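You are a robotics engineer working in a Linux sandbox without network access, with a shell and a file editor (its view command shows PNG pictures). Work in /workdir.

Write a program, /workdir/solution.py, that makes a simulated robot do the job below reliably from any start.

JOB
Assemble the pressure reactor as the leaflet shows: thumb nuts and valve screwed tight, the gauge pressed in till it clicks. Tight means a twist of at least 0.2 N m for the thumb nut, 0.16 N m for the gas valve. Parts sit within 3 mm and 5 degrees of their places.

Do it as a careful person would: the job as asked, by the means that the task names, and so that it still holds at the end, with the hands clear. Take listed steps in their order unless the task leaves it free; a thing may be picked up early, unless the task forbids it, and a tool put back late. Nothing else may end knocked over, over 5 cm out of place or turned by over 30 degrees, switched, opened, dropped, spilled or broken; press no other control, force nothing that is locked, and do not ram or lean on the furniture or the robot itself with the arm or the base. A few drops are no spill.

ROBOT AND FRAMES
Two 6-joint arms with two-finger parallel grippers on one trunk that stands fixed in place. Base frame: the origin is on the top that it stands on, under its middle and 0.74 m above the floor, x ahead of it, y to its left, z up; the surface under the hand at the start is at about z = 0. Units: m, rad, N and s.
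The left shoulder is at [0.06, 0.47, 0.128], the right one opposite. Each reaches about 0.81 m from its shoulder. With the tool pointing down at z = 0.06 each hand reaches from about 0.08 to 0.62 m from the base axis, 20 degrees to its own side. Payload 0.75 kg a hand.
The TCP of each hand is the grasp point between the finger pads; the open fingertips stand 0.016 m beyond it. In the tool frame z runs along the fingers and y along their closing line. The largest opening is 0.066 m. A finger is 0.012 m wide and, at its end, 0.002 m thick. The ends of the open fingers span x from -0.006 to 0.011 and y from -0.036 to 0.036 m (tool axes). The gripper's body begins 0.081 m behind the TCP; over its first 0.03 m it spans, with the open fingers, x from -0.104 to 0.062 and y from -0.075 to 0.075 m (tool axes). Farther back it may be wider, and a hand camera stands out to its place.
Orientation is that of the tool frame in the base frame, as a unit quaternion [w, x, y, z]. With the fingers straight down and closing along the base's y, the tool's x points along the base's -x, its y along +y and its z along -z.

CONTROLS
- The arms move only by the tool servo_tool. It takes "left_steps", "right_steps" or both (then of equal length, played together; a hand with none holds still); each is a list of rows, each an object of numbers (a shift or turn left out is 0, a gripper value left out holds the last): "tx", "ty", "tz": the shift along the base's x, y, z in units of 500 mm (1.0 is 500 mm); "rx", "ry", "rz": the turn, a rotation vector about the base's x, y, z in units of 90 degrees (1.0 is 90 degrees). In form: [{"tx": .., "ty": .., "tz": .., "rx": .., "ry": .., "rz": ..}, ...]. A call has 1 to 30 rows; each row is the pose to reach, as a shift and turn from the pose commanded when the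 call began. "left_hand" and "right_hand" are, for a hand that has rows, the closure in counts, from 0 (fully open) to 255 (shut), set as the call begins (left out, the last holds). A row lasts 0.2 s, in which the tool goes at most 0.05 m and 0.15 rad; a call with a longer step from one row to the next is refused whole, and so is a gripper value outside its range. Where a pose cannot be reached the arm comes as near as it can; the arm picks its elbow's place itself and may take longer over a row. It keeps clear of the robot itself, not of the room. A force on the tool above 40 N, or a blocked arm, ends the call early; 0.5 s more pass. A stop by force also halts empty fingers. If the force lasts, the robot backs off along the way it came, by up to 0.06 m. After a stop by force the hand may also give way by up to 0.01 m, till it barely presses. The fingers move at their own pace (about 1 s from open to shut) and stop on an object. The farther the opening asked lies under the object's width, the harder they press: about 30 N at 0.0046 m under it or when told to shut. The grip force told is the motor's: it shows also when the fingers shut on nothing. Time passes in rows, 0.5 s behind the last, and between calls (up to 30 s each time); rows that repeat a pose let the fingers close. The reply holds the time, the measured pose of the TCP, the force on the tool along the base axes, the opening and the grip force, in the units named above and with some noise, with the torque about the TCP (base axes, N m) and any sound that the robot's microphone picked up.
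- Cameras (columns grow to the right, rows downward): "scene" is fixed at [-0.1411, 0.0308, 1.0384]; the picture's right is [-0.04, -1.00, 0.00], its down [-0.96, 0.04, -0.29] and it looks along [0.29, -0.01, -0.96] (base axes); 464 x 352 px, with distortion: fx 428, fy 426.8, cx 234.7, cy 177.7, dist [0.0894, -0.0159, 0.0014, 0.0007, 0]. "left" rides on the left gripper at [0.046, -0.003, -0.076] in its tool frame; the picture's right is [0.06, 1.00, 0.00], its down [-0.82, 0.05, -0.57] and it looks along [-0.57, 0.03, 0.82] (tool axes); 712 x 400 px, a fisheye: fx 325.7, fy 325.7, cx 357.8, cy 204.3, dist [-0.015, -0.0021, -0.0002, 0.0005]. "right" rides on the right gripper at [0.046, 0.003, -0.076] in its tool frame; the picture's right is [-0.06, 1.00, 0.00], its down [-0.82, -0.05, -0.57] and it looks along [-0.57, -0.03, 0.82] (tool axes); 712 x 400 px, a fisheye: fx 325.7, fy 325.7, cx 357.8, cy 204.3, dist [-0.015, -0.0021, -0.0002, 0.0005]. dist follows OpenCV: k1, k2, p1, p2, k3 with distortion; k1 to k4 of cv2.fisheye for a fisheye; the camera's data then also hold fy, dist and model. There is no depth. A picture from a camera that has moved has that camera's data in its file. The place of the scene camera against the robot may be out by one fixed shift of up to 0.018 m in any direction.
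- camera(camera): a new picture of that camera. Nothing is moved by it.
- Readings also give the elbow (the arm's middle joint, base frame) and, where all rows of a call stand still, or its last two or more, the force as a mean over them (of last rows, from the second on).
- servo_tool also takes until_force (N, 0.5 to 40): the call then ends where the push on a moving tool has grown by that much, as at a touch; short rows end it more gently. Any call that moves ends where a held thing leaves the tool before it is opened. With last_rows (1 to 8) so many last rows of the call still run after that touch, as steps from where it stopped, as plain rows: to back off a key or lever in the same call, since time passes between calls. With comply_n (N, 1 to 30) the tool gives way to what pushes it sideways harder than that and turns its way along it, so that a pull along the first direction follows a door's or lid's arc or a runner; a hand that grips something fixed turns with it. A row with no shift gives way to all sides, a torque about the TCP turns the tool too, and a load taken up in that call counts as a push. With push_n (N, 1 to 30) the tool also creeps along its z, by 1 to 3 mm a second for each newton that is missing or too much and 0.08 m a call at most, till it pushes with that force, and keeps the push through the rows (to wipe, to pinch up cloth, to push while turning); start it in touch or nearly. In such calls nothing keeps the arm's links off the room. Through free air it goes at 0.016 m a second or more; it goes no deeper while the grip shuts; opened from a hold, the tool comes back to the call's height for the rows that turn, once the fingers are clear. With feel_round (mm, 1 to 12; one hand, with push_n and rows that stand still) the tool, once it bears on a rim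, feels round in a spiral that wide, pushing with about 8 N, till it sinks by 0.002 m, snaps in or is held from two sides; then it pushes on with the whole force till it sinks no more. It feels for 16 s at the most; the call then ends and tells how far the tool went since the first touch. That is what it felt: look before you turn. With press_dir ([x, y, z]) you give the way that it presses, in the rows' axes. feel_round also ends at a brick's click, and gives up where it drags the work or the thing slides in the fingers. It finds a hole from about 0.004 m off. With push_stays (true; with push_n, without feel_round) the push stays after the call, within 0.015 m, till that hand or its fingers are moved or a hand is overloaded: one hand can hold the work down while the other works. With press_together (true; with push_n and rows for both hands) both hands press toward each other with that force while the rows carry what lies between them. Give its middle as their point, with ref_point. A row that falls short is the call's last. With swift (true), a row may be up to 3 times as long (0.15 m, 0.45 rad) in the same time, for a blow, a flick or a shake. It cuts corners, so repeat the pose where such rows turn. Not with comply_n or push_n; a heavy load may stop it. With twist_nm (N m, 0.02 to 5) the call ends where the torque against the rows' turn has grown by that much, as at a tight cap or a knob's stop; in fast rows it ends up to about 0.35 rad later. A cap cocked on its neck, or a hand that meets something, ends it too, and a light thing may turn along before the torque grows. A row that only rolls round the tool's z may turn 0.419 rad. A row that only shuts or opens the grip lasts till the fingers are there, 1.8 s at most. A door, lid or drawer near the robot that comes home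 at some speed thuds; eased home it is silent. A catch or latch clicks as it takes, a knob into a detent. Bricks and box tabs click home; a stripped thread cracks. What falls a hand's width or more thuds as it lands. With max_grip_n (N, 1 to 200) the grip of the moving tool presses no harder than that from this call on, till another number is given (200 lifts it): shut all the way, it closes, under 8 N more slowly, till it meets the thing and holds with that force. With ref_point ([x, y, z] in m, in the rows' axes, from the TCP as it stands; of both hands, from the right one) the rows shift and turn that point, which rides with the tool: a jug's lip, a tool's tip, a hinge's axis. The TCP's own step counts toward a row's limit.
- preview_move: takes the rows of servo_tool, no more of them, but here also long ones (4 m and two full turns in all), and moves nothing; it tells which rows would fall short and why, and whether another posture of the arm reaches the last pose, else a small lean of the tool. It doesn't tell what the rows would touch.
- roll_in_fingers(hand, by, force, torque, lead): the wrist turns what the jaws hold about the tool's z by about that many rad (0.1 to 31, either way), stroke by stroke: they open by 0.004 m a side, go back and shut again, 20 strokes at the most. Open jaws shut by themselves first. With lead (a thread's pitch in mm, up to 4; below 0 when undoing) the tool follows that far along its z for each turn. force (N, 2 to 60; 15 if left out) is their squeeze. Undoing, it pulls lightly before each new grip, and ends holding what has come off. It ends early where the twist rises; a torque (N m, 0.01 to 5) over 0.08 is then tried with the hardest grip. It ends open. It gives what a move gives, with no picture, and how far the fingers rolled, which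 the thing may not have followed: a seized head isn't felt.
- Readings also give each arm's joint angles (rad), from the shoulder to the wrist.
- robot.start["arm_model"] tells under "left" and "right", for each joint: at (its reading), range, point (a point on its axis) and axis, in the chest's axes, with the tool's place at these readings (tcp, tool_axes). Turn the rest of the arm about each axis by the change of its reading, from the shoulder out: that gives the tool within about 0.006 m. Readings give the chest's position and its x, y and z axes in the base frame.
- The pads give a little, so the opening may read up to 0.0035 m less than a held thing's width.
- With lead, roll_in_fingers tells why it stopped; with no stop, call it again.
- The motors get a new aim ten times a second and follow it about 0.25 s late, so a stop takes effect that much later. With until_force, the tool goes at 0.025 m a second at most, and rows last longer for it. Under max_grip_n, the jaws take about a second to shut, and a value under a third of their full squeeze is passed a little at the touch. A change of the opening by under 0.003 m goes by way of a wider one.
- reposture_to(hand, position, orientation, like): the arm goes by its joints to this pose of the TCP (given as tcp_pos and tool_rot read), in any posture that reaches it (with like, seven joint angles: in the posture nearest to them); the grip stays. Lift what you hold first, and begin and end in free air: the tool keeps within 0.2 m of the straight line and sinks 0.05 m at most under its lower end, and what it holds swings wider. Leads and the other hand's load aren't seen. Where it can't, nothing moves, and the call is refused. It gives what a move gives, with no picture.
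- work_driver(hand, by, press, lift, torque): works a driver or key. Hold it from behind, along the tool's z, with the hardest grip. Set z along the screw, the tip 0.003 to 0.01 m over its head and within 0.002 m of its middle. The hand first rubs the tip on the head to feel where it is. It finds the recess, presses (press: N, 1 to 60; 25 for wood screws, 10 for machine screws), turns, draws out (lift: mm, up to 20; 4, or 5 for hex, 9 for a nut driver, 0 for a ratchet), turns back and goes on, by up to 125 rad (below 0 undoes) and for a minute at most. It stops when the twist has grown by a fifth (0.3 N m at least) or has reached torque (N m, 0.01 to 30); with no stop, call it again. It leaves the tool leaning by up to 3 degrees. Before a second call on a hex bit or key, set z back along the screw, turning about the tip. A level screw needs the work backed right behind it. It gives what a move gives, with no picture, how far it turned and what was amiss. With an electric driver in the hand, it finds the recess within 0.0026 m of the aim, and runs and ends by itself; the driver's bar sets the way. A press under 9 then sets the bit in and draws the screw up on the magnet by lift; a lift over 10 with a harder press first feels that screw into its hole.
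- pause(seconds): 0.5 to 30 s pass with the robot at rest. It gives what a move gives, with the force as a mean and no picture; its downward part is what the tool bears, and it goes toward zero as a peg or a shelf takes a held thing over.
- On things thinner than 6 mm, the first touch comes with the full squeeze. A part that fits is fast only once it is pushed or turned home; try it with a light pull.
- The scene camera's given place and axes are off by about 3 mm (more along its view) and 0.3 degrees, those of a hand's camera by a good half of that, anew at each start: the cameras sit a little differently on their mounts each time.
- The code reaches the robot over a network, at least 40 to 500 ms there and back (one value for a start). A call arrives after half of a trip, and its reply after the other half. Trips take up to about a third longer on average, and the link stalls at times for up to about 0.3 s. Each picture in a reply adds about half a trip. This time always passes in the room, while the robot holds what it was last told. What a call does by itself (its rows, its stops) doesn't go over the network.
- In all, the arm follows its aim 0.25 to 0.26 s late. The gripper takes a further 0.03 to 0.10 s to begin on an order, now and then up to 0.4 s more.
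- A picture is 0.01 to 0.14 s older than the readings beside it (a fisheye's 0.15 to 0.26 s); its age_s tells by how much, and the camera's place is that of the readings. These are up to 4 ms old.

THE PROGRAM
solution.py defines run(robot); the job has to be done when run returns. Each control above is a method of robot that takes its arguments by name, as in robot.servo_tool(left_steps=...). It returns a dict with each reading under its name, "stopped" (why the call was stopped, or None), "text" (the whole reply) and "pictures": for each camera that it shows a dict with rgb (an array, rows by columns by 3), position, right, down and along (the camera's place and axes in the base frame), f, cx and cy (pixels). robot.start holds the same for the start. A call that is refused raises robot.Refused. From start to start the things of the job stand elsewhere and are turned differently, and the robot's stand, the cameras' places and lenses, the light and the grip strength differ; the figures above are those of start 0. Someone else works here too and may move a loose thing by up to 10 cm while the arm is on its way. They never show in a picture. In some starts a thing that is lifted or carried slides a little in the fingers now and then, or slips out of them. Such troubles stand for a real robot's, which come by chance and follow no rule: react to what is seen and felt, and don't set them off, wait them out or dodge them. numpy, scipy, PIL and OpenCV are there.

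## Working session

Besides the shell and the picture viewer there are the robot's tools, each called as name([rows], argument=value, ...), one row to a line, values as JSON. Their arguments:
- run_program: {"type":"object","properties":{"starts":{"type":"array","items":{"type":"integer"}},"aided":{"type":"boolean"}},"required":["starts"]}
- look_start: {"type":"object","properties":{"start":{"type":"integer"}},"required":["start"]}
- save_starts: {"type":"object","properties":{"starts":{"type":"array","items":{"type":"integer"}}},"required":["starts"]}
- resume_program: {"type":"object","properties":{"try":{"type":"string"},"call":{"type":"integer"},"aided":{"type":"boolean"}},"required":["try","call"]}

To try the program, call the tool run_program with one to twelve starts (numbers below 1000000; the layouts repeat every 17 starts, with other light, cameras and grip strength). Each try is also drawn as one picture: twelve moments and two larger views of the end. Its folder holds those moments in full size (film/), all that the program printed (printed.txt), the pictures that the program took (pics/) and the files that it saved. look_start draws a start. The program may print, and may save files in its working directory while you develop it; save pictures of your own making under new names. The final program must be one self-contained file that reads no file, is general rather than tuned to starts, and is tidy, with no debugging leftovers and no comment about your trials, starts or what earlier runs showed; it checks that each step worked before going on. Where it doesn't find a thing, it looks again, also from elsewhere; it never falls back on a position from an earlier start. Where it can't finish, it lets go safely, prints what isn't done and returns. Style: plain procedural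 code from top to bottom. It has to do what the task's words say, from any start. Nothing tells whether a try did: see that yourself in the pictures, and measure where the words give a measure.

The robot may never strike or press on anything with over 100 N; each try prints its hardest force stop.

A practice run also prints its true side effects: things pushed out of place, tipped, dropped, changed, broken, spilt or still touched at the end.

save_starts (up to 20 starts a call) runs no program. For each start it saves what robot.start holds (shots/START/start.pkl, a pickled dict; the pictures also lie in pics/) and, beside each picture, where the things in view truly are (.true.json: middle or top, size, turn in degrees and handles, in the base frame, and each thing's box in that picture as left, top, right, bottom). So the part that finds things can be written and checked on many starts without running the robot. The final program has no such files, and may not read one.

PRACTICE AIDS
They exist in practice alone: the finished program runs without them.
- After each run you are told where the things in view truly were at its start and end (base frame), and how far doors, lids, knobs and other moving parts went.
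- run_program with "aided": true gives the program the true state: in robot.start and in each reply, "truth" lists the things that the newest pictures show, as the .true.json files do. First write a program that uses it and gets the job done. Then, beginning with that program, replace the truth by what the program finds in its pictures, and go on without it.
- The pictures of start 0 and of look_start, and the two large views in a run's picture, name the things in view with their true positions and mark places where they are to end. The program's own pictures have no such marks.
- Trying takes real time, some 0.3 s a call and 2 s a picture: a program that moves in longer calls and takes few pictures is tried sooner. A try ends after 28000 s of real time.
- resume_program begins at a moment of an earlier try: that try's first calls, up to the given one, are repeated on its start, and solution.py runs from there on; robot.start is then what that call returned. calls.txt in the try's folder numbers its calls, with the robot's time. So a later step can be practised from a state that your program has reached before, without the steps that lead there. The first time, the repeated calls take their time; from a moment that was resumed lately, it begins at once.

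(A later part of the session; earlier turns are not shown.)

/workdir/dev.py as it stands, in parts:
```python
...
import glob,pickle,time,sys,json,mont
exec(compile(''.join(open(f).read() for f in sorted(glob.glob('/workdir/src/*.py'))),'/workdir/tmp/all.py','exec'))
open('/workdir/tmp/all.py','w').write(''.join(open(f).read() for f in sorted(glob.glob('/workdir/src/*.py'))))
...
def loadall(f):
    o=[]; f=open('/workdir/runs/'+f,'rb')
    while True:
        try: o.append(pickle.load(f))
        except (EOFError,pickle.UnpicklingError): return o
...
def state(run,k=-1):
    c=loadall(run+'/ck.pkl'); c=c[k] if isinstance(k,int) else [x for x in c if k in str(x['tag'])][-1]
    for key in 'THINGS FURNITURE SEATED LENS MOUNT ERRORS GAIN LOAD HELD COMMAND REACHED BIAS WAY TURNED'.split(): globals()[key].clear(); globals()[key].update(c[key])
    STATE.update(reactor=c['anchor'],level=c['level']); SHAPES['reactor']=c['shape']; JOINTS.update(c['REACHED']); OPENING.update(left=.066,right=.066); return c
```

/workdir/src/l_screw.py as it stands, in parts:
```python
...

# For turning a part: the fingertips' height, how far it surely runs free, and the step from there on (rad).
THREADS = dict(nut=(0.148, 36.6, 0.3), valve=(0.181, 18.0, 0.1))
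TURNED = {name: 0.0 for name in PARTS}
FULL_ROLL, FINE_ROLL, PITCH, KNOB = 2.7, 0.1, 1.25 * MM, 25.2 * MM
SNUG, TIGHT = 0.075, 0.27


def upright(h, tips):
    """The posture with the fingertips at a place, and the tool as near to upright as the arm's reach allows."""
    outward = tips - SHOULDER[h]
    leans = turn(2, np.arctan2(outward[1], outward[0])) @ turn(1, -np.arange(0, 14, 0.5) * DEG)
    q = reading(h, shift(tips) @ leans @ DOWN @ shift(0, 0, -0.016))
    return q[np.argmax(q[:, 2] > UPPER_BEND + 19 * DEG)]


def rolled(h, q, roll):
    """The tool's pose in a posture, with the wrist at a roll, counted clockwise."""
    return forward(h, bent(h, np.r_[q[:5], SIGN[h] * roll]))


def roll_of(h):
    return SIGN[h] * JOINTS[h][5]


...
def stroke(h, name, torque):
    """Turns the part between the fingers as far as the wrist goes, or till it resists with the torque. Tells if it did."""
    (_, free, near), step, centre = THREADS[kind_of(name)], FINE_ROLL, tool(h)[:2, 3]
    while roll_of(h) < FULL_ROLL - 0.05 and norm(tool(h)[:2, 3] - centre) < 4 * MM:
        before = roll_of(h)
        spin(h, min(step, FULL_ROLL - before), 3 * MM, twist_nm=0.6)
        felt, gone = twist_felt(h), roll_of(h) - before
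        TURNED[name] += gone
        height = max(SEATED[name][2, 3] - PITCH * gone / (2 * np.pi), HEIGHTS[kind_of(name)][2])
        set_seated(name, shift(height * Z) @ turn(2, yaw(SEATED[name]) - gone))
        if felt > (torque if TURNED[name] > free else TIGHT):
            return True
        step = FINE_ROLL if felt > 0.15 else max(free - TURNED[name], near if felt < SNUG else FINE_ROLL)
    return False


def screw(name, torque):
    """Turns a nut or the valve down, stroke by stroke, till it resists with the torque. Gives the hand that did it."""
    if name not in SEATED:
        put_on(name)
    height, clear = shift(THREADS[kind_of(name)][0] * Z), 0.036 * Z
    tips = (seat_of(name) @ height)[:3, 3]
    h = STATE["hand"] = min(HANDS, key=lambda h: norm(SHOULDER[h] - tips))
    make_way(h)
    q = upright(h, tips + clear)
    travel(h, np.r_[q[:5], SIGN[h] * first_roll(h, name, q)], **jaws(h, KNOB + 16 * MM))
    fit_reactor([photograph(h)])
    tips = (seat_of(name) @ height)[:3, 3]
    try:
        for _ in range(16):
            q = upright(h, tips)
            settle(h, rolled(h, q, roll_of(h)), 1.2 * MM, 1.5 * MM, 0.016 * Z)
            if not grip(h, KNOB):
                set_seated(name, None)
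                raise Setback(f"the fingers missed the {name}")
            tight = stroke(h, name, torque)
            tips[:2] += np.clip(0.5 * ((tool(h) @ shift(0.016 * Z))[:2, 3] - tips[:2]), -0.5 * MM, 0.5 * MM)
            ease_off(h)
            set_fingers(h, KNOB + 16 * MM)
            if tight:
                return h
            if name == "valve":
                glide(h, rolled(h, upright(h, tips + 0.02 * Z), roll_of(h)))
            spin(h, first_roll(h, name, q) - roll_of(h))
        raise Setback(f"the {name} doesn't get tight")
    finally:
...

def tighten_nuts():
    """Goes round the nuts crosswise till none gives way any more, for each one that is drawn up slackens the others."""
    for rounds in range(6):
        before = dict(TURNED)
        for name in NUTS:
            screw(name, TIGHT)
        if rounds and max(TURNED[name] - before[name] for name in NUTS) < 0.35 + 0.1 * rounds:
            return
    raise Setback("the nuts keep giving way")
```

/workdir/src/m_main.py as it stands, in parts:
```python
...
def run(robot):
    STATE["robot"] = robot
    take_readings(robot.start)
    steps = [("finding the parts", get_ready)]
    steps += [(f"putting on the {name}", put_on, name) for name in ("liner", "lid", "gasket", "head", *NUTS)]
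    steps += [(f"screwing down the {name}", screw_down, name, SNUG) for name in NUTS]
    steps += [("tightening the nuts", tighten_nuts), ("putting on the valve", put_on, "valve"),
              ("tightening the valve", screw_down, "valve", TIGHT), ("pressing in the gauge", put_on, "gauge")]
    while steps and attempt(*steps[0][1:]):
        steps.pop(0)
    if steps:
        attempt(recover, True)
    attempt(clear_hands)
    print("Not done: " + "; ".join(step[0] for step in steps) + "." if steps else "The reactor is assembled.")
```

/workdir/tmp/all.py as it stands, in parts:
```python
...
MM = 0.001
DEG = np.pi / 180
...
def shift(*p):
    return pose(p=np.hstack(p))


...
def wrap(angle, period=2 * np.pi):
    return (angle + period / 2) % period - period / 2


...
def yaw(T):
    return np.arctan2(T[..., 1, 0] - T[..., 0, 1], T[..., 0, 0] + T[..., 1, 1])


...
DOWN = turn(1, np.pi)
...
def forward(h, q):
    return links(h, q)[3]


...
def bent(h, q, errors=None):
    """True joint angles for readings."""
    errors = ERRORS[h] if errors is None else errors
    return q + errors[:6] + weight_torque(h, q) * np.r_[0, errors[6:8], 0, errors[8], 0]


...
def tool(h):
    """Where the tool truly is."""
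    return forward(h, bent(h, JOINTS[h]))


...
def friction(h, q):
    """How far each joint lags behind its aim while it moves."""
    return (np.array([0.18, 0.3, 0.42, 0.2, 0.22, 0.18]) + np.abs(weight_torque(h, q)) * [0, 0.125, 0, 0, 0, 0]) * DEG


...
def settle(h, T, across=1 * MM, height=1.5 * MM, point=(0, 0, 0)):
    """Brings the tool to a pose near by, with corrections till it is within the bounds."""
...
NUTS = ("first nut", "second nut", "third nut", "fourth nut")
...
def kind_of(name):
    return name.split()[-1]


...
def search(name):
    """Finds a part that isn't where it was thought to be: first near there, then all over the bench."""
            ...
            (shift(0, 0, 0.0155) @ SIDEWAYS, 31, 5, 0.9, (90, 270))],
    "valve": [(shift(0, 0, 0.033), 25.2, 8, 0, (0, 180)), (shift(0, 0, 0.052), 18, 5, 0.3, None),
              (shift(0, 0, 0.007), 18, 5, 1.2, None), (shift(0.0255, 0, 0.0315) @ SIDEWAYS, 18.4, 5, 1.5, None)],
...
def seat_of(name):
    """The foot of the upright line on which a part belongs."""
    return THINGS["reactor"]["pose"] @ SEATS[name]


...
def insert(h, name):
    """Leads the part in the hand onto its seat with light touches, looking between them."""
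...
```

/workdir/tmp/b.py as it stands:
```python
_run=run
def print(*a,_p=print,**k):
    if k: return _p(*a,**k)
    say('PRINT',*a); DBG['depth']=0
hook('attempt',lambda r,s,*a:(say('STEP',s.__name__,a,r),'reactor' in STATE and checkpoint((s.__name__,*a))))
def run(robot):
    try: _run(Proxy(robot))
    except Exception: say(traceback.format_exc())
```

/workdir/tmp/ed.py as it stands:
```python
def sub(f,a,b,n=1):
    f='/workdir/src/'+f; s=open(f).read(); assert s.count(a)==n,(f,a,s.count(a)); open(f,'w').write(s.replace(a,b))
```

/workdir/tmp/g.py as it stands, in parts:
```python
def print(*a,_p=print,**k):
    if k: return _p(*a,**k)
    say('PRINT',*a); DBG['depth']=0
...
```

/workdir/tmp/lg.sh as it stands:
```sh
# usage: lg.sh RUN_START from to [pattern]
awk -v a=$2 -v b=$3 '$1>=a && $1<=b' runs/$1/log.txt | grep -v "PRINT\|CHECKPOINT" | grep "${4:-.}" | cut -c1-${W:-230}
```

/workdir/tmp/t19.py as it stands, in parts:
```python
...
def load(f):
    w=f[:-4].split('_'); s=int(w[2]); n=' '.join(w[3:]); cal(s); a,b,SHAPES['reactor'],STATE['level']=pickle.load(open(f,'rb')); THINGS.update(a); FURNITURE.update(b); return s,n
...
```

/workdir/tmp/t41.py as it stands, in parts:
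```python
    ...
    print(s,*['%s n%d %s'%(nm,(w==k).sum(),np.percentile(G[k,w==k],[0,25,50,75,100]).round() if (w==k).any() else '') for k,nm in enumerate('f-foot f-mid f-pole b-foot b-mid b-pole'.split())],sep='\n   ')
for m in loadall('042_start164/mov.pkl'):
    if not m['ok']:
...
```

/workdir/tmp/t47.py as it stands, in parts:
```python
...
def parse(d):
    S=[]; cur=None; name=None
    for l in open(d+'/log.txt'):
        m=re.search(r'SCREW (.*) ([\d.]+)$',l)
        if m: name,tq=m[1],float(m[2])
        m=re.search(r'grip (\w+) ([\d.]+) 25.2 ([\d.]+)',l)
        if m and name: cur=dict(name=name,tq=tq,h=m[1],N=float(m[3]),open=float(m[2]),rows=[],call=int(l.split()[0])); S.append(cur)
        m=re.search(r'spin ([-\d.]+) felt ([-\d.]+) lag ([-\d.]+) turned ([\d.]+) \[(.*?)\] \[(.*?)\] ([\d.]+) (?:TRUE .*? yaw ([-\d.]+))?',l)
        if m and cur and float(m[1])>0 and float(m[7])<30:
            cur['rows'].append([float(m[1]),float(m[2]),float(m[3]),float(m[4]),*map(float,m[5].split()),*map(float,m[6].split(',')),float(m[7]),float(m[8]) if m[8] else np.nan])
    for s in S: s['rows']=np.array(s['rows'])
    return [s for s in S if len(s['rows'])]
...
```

```bash
cd /workdir && cat > tmp/t48.py <<'E'
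import sys; sys.path.insert(0,'/workdir'); sys.path.insert(0,'/workdir/tmp')
from dev import *
import re
R=[]
for ri,run in enumerate(sys.argv[1:]):
    state(run,-1); M={m['n']:m for m in loadall(run+'/mov.pkl')}; name=None; k=0
    for l in open('runs/'+run+'/log.txt'):
        m=re.search(r'SCREW (.*) ([\d.]+)$',l)
        if m: name,tq=m[1],float(m[2])
        m=re.search(r'grip (\w+) ([\d.]+) 25.2 ([\d.]+)',l)
        if m: N=float(m[3]); p0=None; k=0; y0=None
        m=re.search(r'spin ([-\d.]+) felt ([-\d.]+) lag ([-\d.]+) turned ([\d.]+) \[(.*?)\] \[(.*?)\] ([\d.]+) (?:TRUE .*? yaw ([-\d.]+))?',l)
        if m and name!='valve' and float(m[1])>0 and float(m[7])<30 and m[8]:
            mv=M[int(l.split()[0])]; h=mv['h']; T=forward(h,bent(h,mv['q'])); T0=forward(h,bent(h,mv['q0'])); p=np.array(m[5].split(),float)
            y=float(m[8]); dy=np.nan if y0 is None else wrap(y-y0,360); y0=y; k+=1
            knob=-T[:3,:3].T@np.r_[p[:2],0]; mvd=-T[:3,:3].T@((T-T0)@[0,0,.016,1])[:3]*1e3
            R.append([yaw(T@DOWN)/DEG-y,float(m[2]),float(m[7]),N,knob[0],knob[1],p[2],tq,dy,float(m[1]),k,NUTS.index(name),ri,mvd[0],mvd[1],h=='left'])
R=np.array(R); np.save('tmp/R.npy',R)
E
python3 tmp/t48.py 044_start164 044_start182 044_start181 044_start183 044_start180 042_start160; python3 - <<'E'
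import numpy as np
R=np.load('/workdir/tmp/R.npy')
ph=np.radians(R[:,0])*16; base=R[:,1]-.055*np.sin(ph)
for ri,lab in enumerate('164 182 181 183 180 160'.split()):
  for left in (1,0):
    ok=(R[:,12]==ri)&(R[:,7]>.2)&(np.abs(R[:,8])<=1)&(R[:,10]>=2)&(R[:,15]==left)
    if ok.sum()<8: continue
    g=(R[:,12]==ri)&(R[:,7]>.2)&(R[:,10]==1)&(R[:,15]==left)
    print(lab,'left' if left else 'right','knob at first step x %.1f±%.1f y %.1f±%.1f'%(R[g,4].mean(),R[g,4].std(),R[g,5].mean(),R[g,5].std()))
    print('   x:',' | '.join('%d: n%d T%.2f o%.1f dx%.1f'%(a,m.sum(),base[m].mean(),R[m,2].mean(),R[m,13].mean()) for a in range(-8,9) for m in [ok&(np.abs(R[:,4]-a)<.5)&(R[:,9]<.11)] if m.sum()>2))
    print('   z:',' | '.join('%d: n%d T%.2f dx%.1f'%(a,m.sum(),base[m].mean(),R[m,13].mean()) for a in range(141,152) for m in [ok&(np.abs(R[:,6]-a)<.5)&(R[:,9]<.11)&(np.abs(R[:,4])<2.5)] if m.sum()>2))
E
```

```text
164 left knob at first step x -2.7±2.4 y 1.0±0.2
   x: -8: n7 T0.05 o21.7 dx-2.0 | -7: n21 T0.04 o22.7 dx-1.7 | -6: n41 T0.03 o23.5 dx-1.7 | -5: n35 T0.11 o24.0 dx-1.4 | -4: n77 T0.12 o24.4 dx-1.3 | -3: n66 T0.15 o24.7 dx-1.1 | -2: n65 T0.19 o24.9 dx-0.8 | -1: n52 T0.19 o24.9 dx-0.6 | 0: n14 T0.20 o25.0 dx-0.4 | 1: n10 T0.22 o24.9 dx-0.1
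   z: 144: n3 T0.22 dx-0.7 | 145: n7 T0.22 dx-0.3 | 146: n13 T0.20 dx-0.3 | 147: n49 T0.20 dx-0.7 | 148: n42 T0.19 dx-0.7 | 149: n10 T0.16 dx-0.7
182 left knob at first step x -2.9±2.7 y 1.1±0.2
   x: -8: n24 T0.12 o22.8 dx-1.4 | -7: n45 T0.11 o23.4 dx-1.5 | -6: n39 T0.12 o24.0 dx-1.4 | -5: n81 T0.16 o24.3 dx-1.2 | -4: n78 T0.16 o24.6 dx-1.2 | -3: n66 T0.18 o24.9 dx-1.0 | -2: n81 T0.20 o24.9 dx-0.7 | -1: n87 T0.20 o25.0 dx-0.5 | 0: n30 T0.21 o25.0 dx-0.5 | 1: n36 T0.21 o25.0 dx-0.2 | 2: n6 T0.21 o25.0 dx0.1 | 3: n8 T0.22 o24.9 dx0.3
   z: 142: n4 T0.20 dx-0.2 | 143: n5 T0.21 dx-0.3 | 144: n11 T0.17 dx-0.3 | 145: n19 T0.20 dx-0.4 | 146: n23 T0.20 dx-0.4 | 147: n51 T0.21 dx-0.4 | 148: n78 T0.21 dx-0.6 | 149: n16 T0.19 dx-0.6 | 150: n15 T0.19 dx-0.5
182 right knob at first step x -2.7±2.7 y 0.0±0.4
   x: -8: n11 T0.13 o22.9 dx-1.4 | -7: n25 T0.16 o23.5 dx-1.4 | -6: n37 T0.14 o24.0 dx-1.3 | -5: n41 T0.13 o24.4 dx-1.3 | -4: n45 T0.16 o24.7 dx-1.1 | -3: n38 T0.17 o24.8 dx-1.0 | -2: n38 T0.20 o24.9 dx-0.7 | -1: n34 T0.21 o24.9 dx-0.5 | 0: n24 T0.20 o24.9 dx-0.2 | 1: n8 T0.21 o24.9 dx-0.1
   z: 145: n4 T0.21 dx-0.5 | 146: n24 T0.20 dx-0.5 | 147: n36 T0.21 dx-0.5 | 148: n22 T0.20 dx-0.6 | 149: n7 T0.20 dx-0.4
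181 left knob at first step x -2.3±2.5 y -0.1±0.2
   x: -7: n7 T0.06 o23.5 dx-1.5 | -6: n9 T0.08 o24.1 dx-1.4 | -5: n18 T0.17 o24.4 dx-1.2 | -4: n19 T0.17 o24.6 dx-1.2 | -3: n17 T0.21 o24.8 dx-1.1 | -2: n14 T0.23 o24.9 dx-1.0 | -1: n15 T0.23 o24.9 dx-0.5 | 0: n9 T0.22 o24.8 dx-0.3
   z: 146: n12 T0.23 dx-0.5 | 147: n13 T0.23 dx-0.5 | 148: n9 T0.23 dx-0.7
183 right knob at first step x -0.9±1.4 y 0.3±0.2
   x: -7: n3 T0.05 o23.1 dx-1.5 | -6: n7 T0.13 o23.7 dx-1.4 | -5: n16 T0.15 o24.3 dx-1.3 | -4: n16 T0.17 o24.6 dx-1.1 | -3: n21 T0.21 o24.8 dx-1.0 | -2: n22 T0.24 o24.9 dx-0.9 | -1: n19 T0.24 o24.8 dx-0.7 | 0: n12 T0.24 o24.9 dx-0.4
   z: 146: n7 T0.28 dx-0.7 | 147: n20 T0.24 dx-0.7 | 148: n12 T0.24 dx-0.7 | 149: n4 T0.21 dx-1.1 | 150: n3 T0.20 dx-1.0
180 right knob at first step x -0.5±0.9 y 0.7±0.2
   x: -5: n4 T0.18 o24.0 dx-1.4 | -4: n3 T0.20 o24.5 dx-1.1 | -3: n4 T0.22 o24.6 dx-0.8 | -2: n7 T0.21 o24.7 dx-0.9 | 0: n3 T0.26 o24.7 dx-0.3
   z: 147: n4 T0.25 dx-0.4 | 148: n3 T0.21 dx-1.0
160 right knob at first step x -2.0±1.8 y -0.4±0.2
   x: -7: n6 T0.27 o23.1 dx-1.4 | -6: n8 T0.15 o23.8 dx-1.5 | -5: n5 T0.21 o24.2 dx-1.2 | -4: n11 T0.21 o24.3 dx-1.1 | -3: n6 T0.24 o24.7 dx-0.9 | -2: n4 T0.25 o24.8 dx-0.9
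   z: 
```

```bash
cd /workdir && python3 - <<'E'
import sys; sys.path.insert(0,'/workdir/tmp')
from ed import sub
f='l_screw.py'
sub(f,'''# For turning a part: the fingertips' height, how far it surely runs free, and the step from there on (rad).
THREADS = dict(nut=(0.148, 36.6, 0.3), valve=(0.181, 18.0, 0.1))
''','''# For turning a part: the fingertips' height, and how far it surely runs free (rad).
THREADS = dict(nut=(0.148, 36.6), valve=(0.181, 18.0))
''')
sub(f,'''SNUG, TIGHT = 0.075, 0.27
''','''# Twists as the wrist feels them, with about 0.03 N m of its own friction. FIRM will do where the fingers can't give more.
SNUG, FIRM, TIGHT = 0.075, 0.235, 0.27
# The pads' middle lies beside the wrist's axis: a hold there is firmer on a knob, but serves only for short turns.
FIRM_HOLD = shift(-2 * MM, 0, 1.5 * MM)
''')
sub(f,'''    (_, free, near), step, centre = THREADS[kind_of(name)], FINE_ROLL, tool(h)[:2, 3]
''','''    free, step, most, centre = THREADS[kind_of(name)][1], FINE_ROLL, 0, tool(h)[:2, 3]
''')
sub(f,'''        if felt > (torque if TURNED[name] > free else TIGHT):
            return True
        step = FINE_ROLL if felt > 0.15 else max(free - TURNED[name], near if felt < SNUG else FINE_ROLL)
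''','''        most = max(most, felt)
        sliding = most > FIRM and felt < most - 0.06
        if sliding or felt > (torque if TURNED[name] > free else TIGHT):
            return True
        step = FINE_ROLL if felt > 0.15 else max(free - TURNED[name], 3 * FINE_ROLL if torque == SNUG else FINE_ROLL)
''')
sub(f,'''    height, clear = shift(THREADS[kind_of(name)][0] * Z), 0.036 * Z
    tips = (seat_of(name) @ height)[:3, 3]
''','''    (height, free), clear = THREADS[kind_of(name)], 0.036 * Z
    tips = seat_of(name)[:3, 3] + height * Z
''')
sub(f,'''    tips = (seat_of(name) @ height)[:3, 3]
    try:
        for _ in range(16):
            q = upright(h, tips)
            settle(h, rolled(h, q, roll_of(h)), 1.2 * MM, 1.5 * MM, 0.016 * Z)
''','''    tips = (seat_of(name) @ shift(height * Z))[:3, 3]
    try:
        for _ in range(16):
            q, hold = upright(h, tips), FIRM_HOLD if name in NUTS and TURNED[name] > free else np.eye(4)
            settle(h, rolled(h, q, roll_of(h)) @ hold, 1.2 * MM, 1.5 * MM, 0.016 * Z)
''')
sub(f,'''            tips[:2] += np.clip(0.5 * ((tool(h) @ shift(0.016 * Z))[:2, 3] - tips[:2]), -0.5 * MM, 0.5 * MM)
''','''            if TURNED[name] < free:
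                tips[:2] += np.clip(0.5 * ((tool(h) @ shift(0.016 * Z))[:2, 3] - tips[:2]), -0.5 * MM, 0.5 * MM)
''')
s=open('src/'+f).read(); i=s.index('\n\ndef tighten_nuts'); open('src/'+f,'w').write(s[:i])
f='m_main.py'
sub(f,'''    steps += [("tightening the nuts", tighten_nuts), ("putting on the valve", put_on, "valve"),
              ("tightening the valve", screw_down, "valve", TIGHT), ("pressing in the gauge", put_on, "gauge")]
''','''    # Three rounds, crosswise, for each nut that is drawn up slackens the others.
    steps += [(f"tightening the {name}", screw, name, TIGHT) for name in 3 * NUTS]
    steps += [("putting on the valve", put_on, "valve"), ("tightening the valve", screw_down, "valve", TIGHT),
              ("pressing in the gauge", put_on, "gauge")]
''')
sub(f,'''"; ".join(step[0] for step in steps)''','''"; ".join(dict.fromkeys(step[0] for step in steps))''')
E
tail -5 src/l_screw.py | cat -A | tail -3
sh tmp/lg.sh 044_start179 195 222 | cut -c1-210; echo; sh tmp/lg.sh 044_start179 730 790 | cut -c1-210; echo;  sh tmp/lg.sh 044_start192 732 765 | cut -c1-210
```

```text
    set_seated(name, None)$
    if not sits_right(h, name, HEIGHTS[kind_of(name)][2]):$
        raise Setback(f"the {name} isn't down on its seat")$
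195 t386 c121     nudge seat [  1.    0.5 118.9] tilt 0.9 [-1.7, 5.1, -1.2] TRUE head [0.285, -0.01, 0.139] yaw 179.0 tilt 0 z [0.118, 0.16]
196 t387 c121     nudge seat [  1.    0.5 118.9] tilt 0.9 [0.8, 2.3, 3.8] TRUE head [0.285, -0.01, 0.139] yaw 179.0 tilt 0 z [0.118, 0.16]
197 t388 c121     nudge seat [  1.    0.4 118.9] tilt 0.9 [-0.6, 4.6, 0.9] TRUE head [0.285, -0.01, 0.139] yaw 179.0 tilt 0 z [0.118, 0.16]
200 t391 c121   glide left [ 0.7  0.8 -2.1]  [-0.9, -0.3, -1.8] 62.7 
202 t391 c121   fit#68 [54, 55] reactor m0.72 n796 d[-0.8 -1.8 -2. ] r[-0.4  0.1 -0.7] e[0.2 0.3 0.1]
202 t391 c122   fit#69 [54, 55] head m0.75 n451 d[-0.   0.   0.2] r[-0.   0.1 -0.4] e[0.  0.1 0.1]
202 t391 c122   fit#70 [54, 55] head m0.23 n518 d[ 0.1 -0.2 -0.5] r[-1.6 -0.7  0.9] e[0.1 0.1 0.1]
202 t391 c122 INSPECT head [ -0.   -0.  118.2] tilt 0.1 yaw -90.1 TRUE head [0.285, -0.01, 0.139] yaw 179.0 tilt 0 z [0.118, 0.16]
202 t391 c122 STEP put_on ('head',) True
202 t391 c122 PUT_ON first nut
202 t391 c123 PLAN first nut right w 25.2 open 41.2 slant 12 at [ 415.3 -160.    25.7] relay None
202 t391 c123 PICK first nut
203 t398 c123   travel left [172.9 309.9 267.8] [ 2.8 -0.2 -2.1]
204 t405 c124   travel right [ 406.2 -213.2   66. ] [ 0.8 -1.4 -1.6]
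205 t405 c124   fit#71 [56] nut m0.78 n96 d[-0.9 -1.6  1. ] r[ 1.7 -0.4  0. ] e[0.1 0.5 0.3]
206 t411 c124   travel right [ 401.7 -160.9   78.5] [-0.8 -0.8 -0.8]
207 t411 c124   fit#72 [56, 57] nut m0.80 n182 d[ 0.3  1.7 -1. ] r[-0.6 -0.6 -0. ] e[0.1 0.1 0.1]
208 t412 c124   settle right 1 [-0.  -0.8 -0. ] [0.3 0.6 0. ]  [-2.5, -3.4, -0.4]
209 t414 c125   settle right 1 [ 0.5 -0.   0.5] [ 0.1  0.3 -0.3]  [1.2, 0.3, 1.5]
210 t415 c125   grip right 0.4 25.2 18.0 False
212 t418 c125   glide right [-0.2  0.5 -1.7]  [-0.1, -0.3, -3.2] 41.2 
212 t418 c125 SETBACK in pick the fingers missed the first nut
213 t420 c125 PUT_ON first nut
213 t420 c125 SEARCH first nut
215 t423 c125   travel right [ 344.5 -144.1  164.2] [-1.1  0.1 -1.4]
217 t429 c125   travel right [ 418.1 -267.   141.2] [ 0.7 -1.1 -1.2]
220 t444 c130   travel right [430.7 -92.3 166.7] [ 0.4 -1.5  1. ]
221 t444 c131 find nut (array([ 356.2, -201.5,   25.8]), 0, 0.85) TRUE [([0.043, -0.164, 0.016], 0), ([0.351, -0.201, 0.016], 0), ([0.309, -0.228, 0.013], 90), ([0.109, -0.169, 0.028], 0)]
221 t444 c133 PLAN first nut right w 25.2 open 41.2 slant 12 at [ 356.2 -201.5   25.8] relay None
221 t444 c133 PICK first nut
222 t453 c136   travel right [ 354.2 -163.    78.5] [-0.1  2.2 -1. ]

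730 t1337 c190   grip left 24.8 25.2 33.1 True
731 t1338 c190   spin 0.10 felt 0.324 lag 1.37 turned 38.1 [ -1.   -0.4 147.6] [-0.8, -1.6, 3.3] 24.8 TRUE fourth nut [0.256, 0.019, 0.142] yaw -169.0 tilt 0 z [0.127, 0.158] 179.0 tilt 0 z [0.118, 0.16]
734 t1341 c190   glide left [ 0.4  0.8 -0. ]  [-2.3, 5.9, -2.6] 41.5 
734 t1341 c190 STEP tighten_nuts () True
734 t1341 c190 PUT_ON valve
734 t1341 c195 PLAN valve right w 18.0 open 34.0 slant 36 at [  21.2 -232.6   12.7] relay None
734 t1341 c195 PICK valve
735 t1352 c196   travel left [171.  309.8 267.3] [ 1.  -0.2 -2.6]
737 t1357 c196   travel right [  35.2 -268.2   85.9] [-0.6  0.7  1.6]
738 t1357 c196   fit#157 [123] valve m0.67 n186 d[-0.5  0.8 -1.3] r[-0.8 -1.  -0.2] e[0.1 0.2 0.3]
739 t1363 c196   travel right [ -41.2 -263.7   42.1] [-1.7 -0.3 -1.3]
740 t1363 c196   fit#158 [123, 124] valve m0.72 n400 d[ 0.4 -0.3  1.2] r[ 0.6 -0.1 -0.4] e[0.1 0.  0.1]
740 t1363 c196   settle right 0 [-1.8 -0.1 -2. ] [-0.5  0.3  0.4]  [3.7, -1.6, 0.4]
742 t1366 c196   settle right 2 [-6.   1.1  2.4] [0.7 0.6 0.6]  [-20.3, -4.8, 23.0]
745 t1369 c197   glide right [ 3.3 -0.8 -2.6]  [1.3, -0.2, -2.5] 34.6 
745 t1369 c197 SETBACK in pick the fingers missed the valve
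746 t1371 c197 PUT_ON valve
746 t1371 c197 SEARCH valve
748 t1375 c197   travel right [ -82.  -235.6  138.3] [ 3.1 -0.8 -4. ]
750 t1381 c197   travel right [  52.3 -334.5  140.8] [ 1.3 -0.7 -1.6]
752 t1386 c197   travel right [  96.3 -156.   142.1] [ 2.1 -0.9 -0.3]
753 t1386 c200 find valve (array([  21.3, -232.1,   12.6]), 92, 0.61) TRUE [([0.021, -0.249, 0.013], 90)]
753 t1386 c207 PLAN valve right w 18.0 open 34.0 slant 60 at [  21.3 -232.1   12.6] relay None
753 t1386 c207 PICK valve
754 t1398 c207   travel right [  63.7 -211.6   65.8] [ 0.8 -0.2  0.3]
755 t1398 c207   fit#159 [128] valve m0.61 n207 d[-2.8 -2.9 -2.1] r[-0.6  0.8 -0.2] e[0.3 0.3 0.3]
755 t1398 c207   fit#160 [128] valve m0.58 n202 d[ 0.9 -4.6 -4. ] r[-1.2  1.4 -0.1] e[0.3 0.3 0.3]
755 t1398 c207   fit#161 [128] valve m0.58 n205 d[-1.3  3.8 -1. ] r[-0.4 -0.5 -1.3] e[0.3 0.3 0.3]
755 t1398 c207   fit#162 [128] valve m0.58 n201 d[-3.8 -3.5  3. ] r[ 0.6  6.3 -0.1] e[0.3 0.3 0.3]
755 t1398 c208   fit#163 [128] valve m0.56 n203 d[-8.9 -2.9 -2.2] r[ 1.   6.6 -0.4] e[0.3 0.3 0.3]
755 t1398 c208   fit#164 [128] valve m0.36 n215 d[ 0.3 -1.6  0.5] r[-6.4 -2.1  7.2] e[0.4 0.4 0.4]
755 t1398 c208   fit#165 [128] valve m0.56 n207 d[-2.4 -3.  -8. ] r[-1.3 -1.2 -1.2] e[0.3 0.3 0.3]
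756 t1404 c208   travel right [ -25.5 -270.6   59.2] [-1.6 -0.3  0.7]
757 t1404 c208   fit#166 [128, 129] valve m0.61 n425 d[2.9 2.5 2.6] r[ 0.8 -1.1 -0.6] e[0.1 0.  0.1]
757 t1404 c209   fit#167 [128, 129] valve m0.33 n436 d[ 3.8  1.3 -2.1] r[-2.1  1.3 -0.8] e[0.1 0.1 0.2]
757 t1404 c209   fit#168 [128, 129] valve m0.29 n430 d[-1.1  3.2 -1.8] r[-0.4 -0.3 -3.3] e[0.1 0.1 0.1]
757 t1404 c209   fit#169 [128, 129] valve m0.59 n423 d[2.6 2.6 8.3] r[ 2.8  4.7 -0.1] e[0.1 0.  0.1]
757 t1404 c209   fit#170 [128, 129] valve m0.59 n425 d[-3.1  2.5  2.5] r[ 1.5  1.5 -0.6] e[0.1 0.  0.1]
757 t1404 c209   fit#171 [128, 129] valve m0.59 n425 d[ 2.4 -3.3  2.3] r[2.3 4.1 0.4] e[0.1 0.  0.1]
757 t1404 c210   fit#172 [128, 129] valve m0.60 n423 d[ 3.   2.5 -3.4] r[ 0.8 -1.3 -0.8] e[0.1 0.  0.1]
759 t1407 c210   settle right 2 [-0.4 -1.1 -1.7] [-0.4  0.3  0.1]  [0.4, -1.6, 1.7]
762 t1410 c210   settle right 3 [-0.1 -0.4 -0.7] [ 0.2 -0.   0.2]  [-0.5, 1.3, 0.1]
763 t1411 c210   grip right 25.3 18.0 32.9 False
765 t1414 c210   glide right [ 0.7 -1.  -2.5]  [0.2, -0.2, -3.1] 34.3 
765 t1414 c210 SETBACK in pick the fingers missed the valve
766 t1416 c210 PUT_ON valve
766 t1416 c210 SEARCH valve
768 t1420 c210   travel right [  49.6 -246.4  176.4] [ 0.3 -0.9 -2.6]
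771 t1428 c210   travel right [ -81.4 -206.9  142.3] [ 0.4  0.7 -0.1]
774 t1441 c212   travel right [  46.9 -130.1  141.5] [ 0.6 -0.7 -0.9]
775 t1441 c214 find valve (array([  21.3, -233.1,   12.7]), 90, 0.65) TRUE [([0.021, -0.25, 0.013], 90)]
775 t1441 c220 PLAN valve right w 18.0 open 34.0 slant 60 at [  21.3 -233.1   12.7] relay None
775 t1441 c220 PICK valve
776 t1452 c220   travel right [  39.5 -198.2   65.3] [0.4 2.  0.3]
777 t1452 c220   fit#173 [133] valve m0.65 n198 d[-0.8 -2.2 -0.9] r[-0.5 -0.9  1. ] e[0.1 0.3 0.3]
779 t1464 c221   travel right [ -20.5 -272.5   60.8] [-0.2 -0.1  0.8]
780 t1464 c221   fit#174 [133, 134] valve m0.62 n383 d[0.9 2.8 1.9] r[ 0.8 -1.7 -0.3] e[0.1 0.1 0.1]
780 t1464 c221   fit#175 [133, 134] valve m0.62 n385 d[6.8 2.7 1.7] r[ 0.5 -1.4 -0.2] e[0.1 0.1 0.1]
780 t1464 c221   fit#176 [133, 134] valve m0.38 n390 d[-0.4  5.1 -0.5] r[-1.  -4.3  1.2] e[0.1 0.1 0.1]
780 t1464 c221   fit#177 [133, 134] valve m0.58 n380 d[0.6 2.7 7.5] r[ 1.2  2.9 -0.2] e[0.1 0.1 0.1]
780 t1464 c222   fit#178 [133, 134] valve m0.61 n384 d[-5.   2.8  2. ] r[ 0.8 -1.7 -0.4] e[0.1 0.1 0.1]
780 t1464 c222   fit#179 [133, 134] valve m0.61 n386 d[ 0.8 -3.3  1.7] r[ 0.5 -1.1 -0.2] e[0.1 0.1 0.1]
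780 t1464 c222   fit#180 [133, 134] valve m0.61 n384 d[ 1.   2.8 -3.9] r[ 1.  -1.8 -0.4] e[0.1 0.1 0.1]
782 t1467 c222   settle right 2 [ 0.3 -1.1 -1.5] [-0.2  0.5  0.3]  [2.6, -2.0, 0.1]
784 t1469 c222   settle right 2 [ 0.2 -0.  -1. ] [-0.  -0.1 -0.2]  [-1.6, 1.5, -0.8]
785 t1470 c222   grip right 17.3 18.0 33.1 True
786 t1472 c222   glide right [ 0.7 -2.9 -2.8]  [0.3, -0.1, -4.7] 17.3 
786 t1472 c222 INSERT right valve
788 t1482 c223   travel right [283.5 -12.4 246.9] [ 0.3 -1.1  1.6]

732 t1377 c194   travel left [170.  308.2 267.7] [ 0.  -1.7 -2.3]
734 t1383 c194   travel right [ 349.6 -101.2   80.3] [ 1.1 -0.5  0.9]
735 t1383 c194   fit#155 [118] valve m0.68 n205 d[ 0.8  3.8 -0.3] r[0.3 0.2 0.4] e[0.1 0.3 0.2]
737 t1397 c196   travel right [386.2 -57.3 103.7] [-0.7 -0.2  1.1]
738 t1397 c197   fit#156 [118, 119] valve m0.65 n366 d[-0.7 -2.9  2. ] r[ 0.4 -0.6 -2. ] e[0.1 0.2 0.1]
742 t1401 c197   settle right 4 [1.3 1.5 0.5] [-0.6  0.6  0.3]  [5.9, 6.5, 0.7]
744 t1404 c197   settle right 2 [ 0.4 -0.4 -0.5] [0.2 0.  0.1]  [4.8, 4.9, 0.5]
745 t1405 c197   grip right 25.3 18.0 22.4 False
747 t1408 c197   glide right [ 2.5 -1.7  0.7]  [-5.5, -4.8, -0.3] 34.3 
747 t1408 c197 SETBACK in pick the fingers missed the valve
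748 t1409 c197 PUT_ON valve
748 t1409 c197 SEARCH valve
750 t1414 c197   travel right [358.1 -69.9 176.9] [-0.3 -0.4 -2.2]
752 t1418 c197   travel right [ 316.1 -147.3  140.7] [ 0.3  0.2 -1.6]
754 t1424 c198   travel right [191.3 -48.1 187.5] [-0.8 -1.1  2.8]
755 t1424 c199 find valve (array([341.1, -44.6,  31.9]), 1, 0.61) TRUE [([0.359, -0.05, 0.03], 0)]
755 t1424 c206 PLAN valve right w 18.0 open 34.0 slant 24 at [341.1 -44.6  31.9] relay None
755 t1424 c206 PICK valve
756 t1439 c207   travel right [ 350.3 -100.5   83.1] [1.4 0.2 2.8]
757 t1439 c207   fit#157 [123] valve m0.67 n199 d[ 0.5  3.3 -1.4] r[0.4 0.9 2.3] e[0.1 0.3 0.2]
758 t1446 c207   travel right [376.9 -72.4 101. ] [ 1.3 -2.  -0.9]
759 t1446 c208   fit#158 [123, 124] valve m0.62 n370 d[-0.4 -2.1  1.8] r[ 1.8 -0.3 -1.1] e[0.1 0.1 0.1]
759 t1446 c208   fit#159 [123, 124] valve m0.49 n342 d[ 4.3 -2.2  3.2] r[ 2.   2.7 -0.7] e[0.1 0.2 0.1]
759 t1446 c208   fit#160 [123, 124] valve m0.63 n370 d[-0.4  3.9  1.9] r[ 1.9 -0.3 -1.2] e[0.1 0.1 0.1]
759 t1446 c208   fit#161 [123, 124] valve m0.63 n370 d[-0.4 -2.2  7.9] r[ 2.  -0.2 -1. ] e[0.1 0.1 0.1]
759 t1446 c208   fit#162 [123, 124] valve m0.61 n372 d[-6.1 -2.1  1.9] r[ 1.5 -0.4 -2. ] e[0.1 0.1 0.1]
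759 t1446 c209   fit#163 [123, 124] valve m0.41 n357 d[ 0.6 -3.2 -1.9] r[-0.2  0.9  2.6] e[0.1 0.2 0.1]
759 t1446 c209   fit#164 [123, 124] valve m0.63 n370 d[-0.4 -2.1 -4.1] r[ 1.9 -0.3 -1.1] e[0.1 0.1 0.1]
764 t1452 c209   settle right 5 [-0.1 -0.9 -0.1] [-0.7  0.5  0.1]  [4.0, 4.0, 1.3]
```

```bash
cd /workdir && python3 - <<'E'
import sys; sys.path.insert(0,'/workdir/tmp')
from ed import sub
sub('j_plan.py','(shift(0, 0, 0.052), 18, 5, 0.3, None)','(shift(0, 0, 0.054), 18, 5, 0.3, None)')
E
cat src/*.py tmp/dbg.py tmp/b.py > solution.py && python3 -c "import solution" && python3 -m pyflakes src/../tmp/all.py 2>&1 | head; rm -f log.txt views.pkl fits.pkl ck.pkl mov.pkl; sed -n 40,100p src/l_screw.py
```

```text
python3.13: No module named pyflakes
def twist_felt(h):
    """The torque with which the work resists a clockwise turn."""
    return -np.dot(STATE["reply"][h + "_wrist_torque"], forward(h, JOINTS[h])[:3, 2])


def first_roll(h, name, q):
    """The roll at which a stroke begins: far back, and for the valve square to its flats."""
    if name != "valve":
        return -FULL_ROLL
    ahead = yaw(rolled(h, q, -FULL_ROLL) @ DOWN) - yaw(seat_of(name) @ SEATED[name])
    return -FULL_ROLL + ahead % np.pi


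def stroke(h, name, torque):
    """Turns the part between the fingers as far as the wrist goes, or till it resists with the torque. Tells if it did."""
    free, step, most, centre = THREADS[kind_of(name)][1], FINE_ROLL, 0, tool(h)[:2, 3]
    while roll_of(h) < FULL_ROLL - 0.05 and norm(tool(h)[:2, 3] - centre) < 4 * MM:
        before = roll_of(h)
        spin(h, min(step, FULL_ROLL - before), 3 * MM, twist_nm=0.6)
        felt, gone = twist_felt(h), roll_of(h) - before
        TURNED[name] += gone
        height = max(SEATED[name][2, 3] - PITCH * gone / (2 * np.pi), HEIGHTS[kind_of(name)][2])
        set_seated(name, shift(height * Z) @ turn(2, yaw(SEATED[name]) - gone))
        most = max(most, felt)
        sliding = most > FIRM and felt < most - 0.06
        if sliding or felt > (torque if TURNED[name] > free else TIGHT):
            return True
        step = FINE_ROLL if felt > 0.15 else max(free - TURNED[name], 3 * FINE_ROLL if torque == SNUG else FINE_ROLL)
    return False


def screw(name, torque):
    """Turns a nut or the valve down, stroke by stroke, till it resists with the torque. Gives the hand that did it."""
    if name not in SEATED:
        put_on(name)
    (height, free), clear = THREADS[kind_of(name)], 0.036 * Z
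    tips = seat_of(name)[:3, 3] + height * Z
    h = STATE["hand"] = min(HANDS, key=lambda h: norm(SHOULDER[h] - tips))
    make_way(h)
    q = upright(h, tips + clear)
    travel(h, np.r_[q[:5], SIGN[h] * first_roll(h, name, q)], **jaws(h, KNOB + 16 * MM))
    fit_reactor([photograph(h)])
    tips = (seat_of(name) @ shift(height * Z))[:3, 3]
    try:
        for _ in range(16):
            q, hold = upright(h, tips), FIRM_HOLD if name in NUTS and TURNED[name] > free else np.eye(4)
            settle(h, rolled(h, q, roll_of(h)) @ hold, 1.2 * MM, 1.5 * MM, 0.016 * Z)
            if not grip(h, KNOB):
                set_seated(name, None)
                raise Setback(f"the fingers missed the {name}")
            tight = stroke(h, name, torque)
            if TURNED[name] < free:
                tips[:2] += np.clip(0.5 * ((tool(h) @ shift(0.016 * Z))[:2, 3] - tips[:2]), -0.5 * MM, 0.5 * MM)
            ease_off(h)
            set_fingers(h, KNOB + 16 * MM)
            if tight:
                return h
            if name == "valve":
                glide(h, rolled(h, upright(h, tips + 0.02 * Z), roll_of(h)))
```

run_program(starts=[164,182,181,183], aided=true)

```text
start 164: the program ran to its end; ended at 2974 s after 1570 calls; force stops 0; side effects: none; picture: runs/045_start164/film.png
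truly, at the start (base frame, m): white liner middle [0.331, 0.11, 0.046], turned -81.0 degrees; liner lid middle [0.079, 0.063, 0.008], turned 64.0 degrees; red gasket middle [0.205, 0.296, 0.029], turned -101.0 degrees; reactor head middle [0.312, 0.274, 0.041], turned -101.0 degrees; thumb nut middle [0.167, -0.273, 0.016], turned -163.0 degrees; thumb nut middle [0.063, -0.226, 0.013], turned 88.0 degrees; thumb nut middle [0.073, -0.113, 0.016], turned -119.0 degrees; thumb nut middle [0.309, -0.043, 0.012], turned 75.0 degrees; gas valve middle [0.237, -0.201, 0.042], turned -73.0 degrees; pressure gauge middle [0.077, -0.042, 0.038], turned 70.0 degrees; leaflet middle [0.473, -0.046, 0.133], turned -90.0 degrees; parts board middle [0.193, -0.171, 0.012], turned -92.0 degrees; parts board middle [0.268, 0.283, 0.016], turned -101.0 degrees; red sample tube middle [0.311, -0.465, 0.101], turned -90.0 degrees; blue sample tube middle [0.363, -0.465, 0.101], turned -90.0 degrees; green sample tube middle [0.259, -0.465, 0.101], turned -90.0 degrees
truly, at the end (base frame, m): reactor head middle [0.234, 0.041, 0.139], turned -90.0 degrees; thumb nut middle [0.264, 0.069, 0.142], turned -148.0 degrees; thumb nut middle [0.264, 0.011, 0.142], turned -49.0 degrees; thumb nut middle [0.206, 0.069, 0.142], turned 120.0 degrees; thumb nut middle [0.206, 0.011, 0.142], turned 156.0 degrees; gas valve middle [0.241, 0.046, 0.18], turned 39.0 degrees; pressure gauge middle [0.234, 0.041, 0.236], turned -90.0 degrees; yellow sample tube middle [0.207, -0.465, 0.101], turned -90.0 degrees; green sample tube middle [0.259, -0.465, 0.101], turned -90.0 degrees; red sample tube middle [0.311, -0.465, 0.101], turned -90.0 degrees; parts board middle [0.268, 0.283, 0.016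], turned -101.0 degrees; parts board middle [0.193, -0.171, 0.012], turned -92.0 degrees; blue sample tube middle [0.363, -0.465, 0.101], turned -90.0 degrees; tube holder middle [0.285, -0.465, 0.026], turned -90.0 degrees; leaflet middle [0.473, -0.046, 0.133], turned -90.0 degrees

start 182: the program ran to its end; ended at 1653 s after 1006 calls; force stops 0; side effects: none; picture: runs/045_start182/film.png
truly, at the start (base frame, m): white liner middle [0.204, 0.323, 0.046], turned 60.0 degrees; liner lid middle [0.295, 0.303, 0.008], turned -131.0 degrees; red gasket middle [0.111, 0.176, 0.029], turned -85.0 degrees; reactor head middle [0.221, 0.186, 0.041], turned -85.0 degrees; thumb nut middle [0.233, -0.317, 0.016], turned 178.0 degrees; thumb nut middle [0.351, -0.202, 0.016], turned -121.0 degrees; thumb nut middle [0.318, -0.054, 0.016], turned -25.0 degrees; thumb nut middle [0.309, -0.118, 0.016], turned -88.0 degrees; gas valve middle [0.046, -0.084, 0.03], turned 68.0 degrees; pressure gauge middle [0.296, 0.129, 0.022], turned 125.0 degrees; leaflet middle [0.484, -0.09, 0.133], turned -90.0 degrees; parts board middle [0.176, 0.182, 0.016], turned -85.0 degrees; parts board middle [0.2, -0.234, 0.012], turned -95.0 degrees; blue sample tube middle [0.363, -0.513, 0.101], turned -90.0 degrees; red sample tube middle [0.311, -0.513, 0.101], turned -90.0 degrees; green sample tube middle [0.259, -0.515, 0.101], turned -90.0 degrees
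truly, at the end (base frame, m): reactor head middle [0.235, -0.01, 0.139], turned -91.0 degrees; thumb nut middle [0.206, -0.039, 0.142], turned -179.0 degrees; thumb nut middle [0.264, -0.039, 0.142], turned -179.0 degrees; thumb nut middle [0.206, 0.019, 0.142], turned -38.0 degrees; thumb nut middle [0.264, 0.019, 0.142], turned -109.0 degrees; gas valve middle [0.243, -0.011, 0.18], turned -8.0 degrees; pressure gauge middle [0.235, -0.01, 0.236], turned -90.0 degrees; yellow sample tube middle [0.207, -0.515, 0.101], turned -90.0 degrees; parts board middle [0.2, -0.234, 0.012], turned -95.0 degrees; green sample tube middle [0.259, -0.515, 0.101], turned -90.0 degrees; parts board middle [0.176, 0.182, 0.016], turned -85.0 degrees; red sample tube middle [0.311, -0.513, 0.101], turned -90.0 degrees; blue sample tube middle [0.363, -0.513, 0.101], turned -90.0 degrees; tube holder middle [0.285, -0.515, 0.026], turned -90.0 degrees; leaflet middle [0.484, -0.09, 0.133], turned -90.0 degrees

start 181: the program ran to its end; ended at 1817 s after 882 calls; force stops 0; side effects: none; picture: runs/045_start181/film.png
truly, at the start (base frame, m): white liner middle [0.331, 0.109, 0.046], turned -81.0 degrees; liner lid middle [0.079, 0.063, 0.008], turned 64.0 degrees; red gasket middle [0.205, 0.296, 0.029], turned -101.0 degrees; reactor head middle [0.312, 0.274, 0.041], turned -101.0 degrees; thumb nut middle [0.167, -0.273, 0.016], turned -163.0 degrees; thumb nut middle [0.063, -0.226, 0.013], turned 88.0 degrees; thumb nut middle [0.073, -0.113, 0.016], turned -119.0 degrees; thumb nut middle [0.309, -0.044, 0.012], turned 75.0 degrees; gas valve middle [0.237, -0.202, 0.042], turned -73.0 degrees; pressure gauge middle [0.077, -0.042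, 0.038], turned 70.0 degrees; leaflet middle [0.473, -0.046, 0.133], turned -90.0 degrees; parts board middle [0.193, -0.171, 0.012], turned -92.0 degrees; parts board middle [0.268, 0.283, 0.016], turned -101.0 degrees; green sample tube middle [0.259, -0.465, 0.101], turned -90.0 degrees; red sample tube middle [0.311, -0.465, 0.101], turned -90.0 degrees; yellow sample tube middle [0.207, -0.465, 0.101], turned -90.0 degrees
truly, at the end (base frame, m): reactor head middle [0.235, 0.041, 0.139], turned -90.0 degrees; thumb nut middle [0.264, 0.069, 0.142], turned 75.0 degrees; thumb nut middle [0.264, 0.011, 0.142], turned -34.0 degrees; thumb nut middle [0.206, 0.069, 0.142], turned -87.0 degrees; thumb nut middle [0.206, 0.011, 0.142], turned 174.0 degrees; gas valve middle [0.241, 0.046, 0.18], turned 38.0 degrees; pressure gauge middle [0.235, 0.041, 0.236], turned -90.0 degrees; yellow sample tube middle [0.207, -0.465, 0.101], turned -90.0 degrees; green sample tube middle [0.259, -0.465, 0.101], turned -90.0 degrees; red sample tube middle [0.311, -0.465, 0.101], turned -90.0 degrees; parts board middle [0.268, 0.283, 0.016], turned -101.0 degrees; parts board middle [0.193, -0.171, 0.012], turned -92.0 degrees; blue sample tube middle [0.363, -0.465, 0.101], turned -90.0 degrees; tube holder middle [0.285, -0.465, 0.026], turned -90.0 degrees; leaflet middle [0.473, -0.046, 0.133], turned -90.0 degrees

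start 183: the program ran to its end; ended at 1802 s after 934 calls; force stops 0; side effects: none; picture: runs/045_start183/film.png
truly, at the start (base frame, m): white liner middle [0.507, 0.189, 0.046], turned -171.0 degrees; liner lid middle [0.3, 0.355, 0.008], turned 93.0 degrees; red gasket middle [0.253, 0.158, 0.029], turned -95.0 degrees; reactor head middle [0.363, 0.148, 0.041], turned -95.0 degrees; thumb nut middle [0.197, 0.013, 0.016], turned -50.0 degrees; thumb nut middle [0.315, 0.033, 0.016], turned -130.0 degrees; thumb nut middle [0.363, 0.037, 0.016], turned -49.0 degrees; thumb nut middle [0.412, -0.041, 0.016], turned 45.0 degrees; gas valve middle [0.176, -0.169, 0.042], turned 87.0 degrees; pressure gauge middle [0.443, -0.138, 0.038], turned -154.0 degrees; parts board middle [0.318, 0.152, 0.016], turned -95.0 degrees; parts board middle [0.171, -0.238, 0.012], turned -114.0 degrees; leaflet middle [0.584, -0.14, 0.133], turned -90.0 degrees
truly, at the end (base frame, m): reactor head middle [0.335, -0.059, 0.139], turned -91.0 degrees; thumb nut middle [0.306, -0.089, 0.142], turned -91.0 degrees; thumb nut middle [0.306, -0.031, 0.142], turned -160.0 degrees; thumb nut middle [0.364, -0.089, 0.142], turned -19.0 degrees; thumb nut middle [0.364, -0.031, 0.142], turned 2.0 degrees; gas valve middle [0.343, -0.06, 0.18], turned -7.0 degrees; pressure gauge middle [0.335, -0.059, 0.236], turned -90.0 degrees; parts board middle [0.171, -0.238, 0.012], turned -114.0 degrees; parts board middle [0.318, 0.152, 0.016], turned -95.0 degrees; yellow sample tube middle [0.307, -0.565, 0.101], turned -90.0 degrees; green sample tube middle [0.359, -0.565, 0.101], turned -90.0 degrees; red sample tube middle [0.411, -0.565, 0.101],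 turned -90.0 degrees; tube holder middle [0.385, -0.565, 0.026], turned -90.0 degrees; blue sample tube middle [0.463, -0.565, 0.101], turned -90.0 degrees
```

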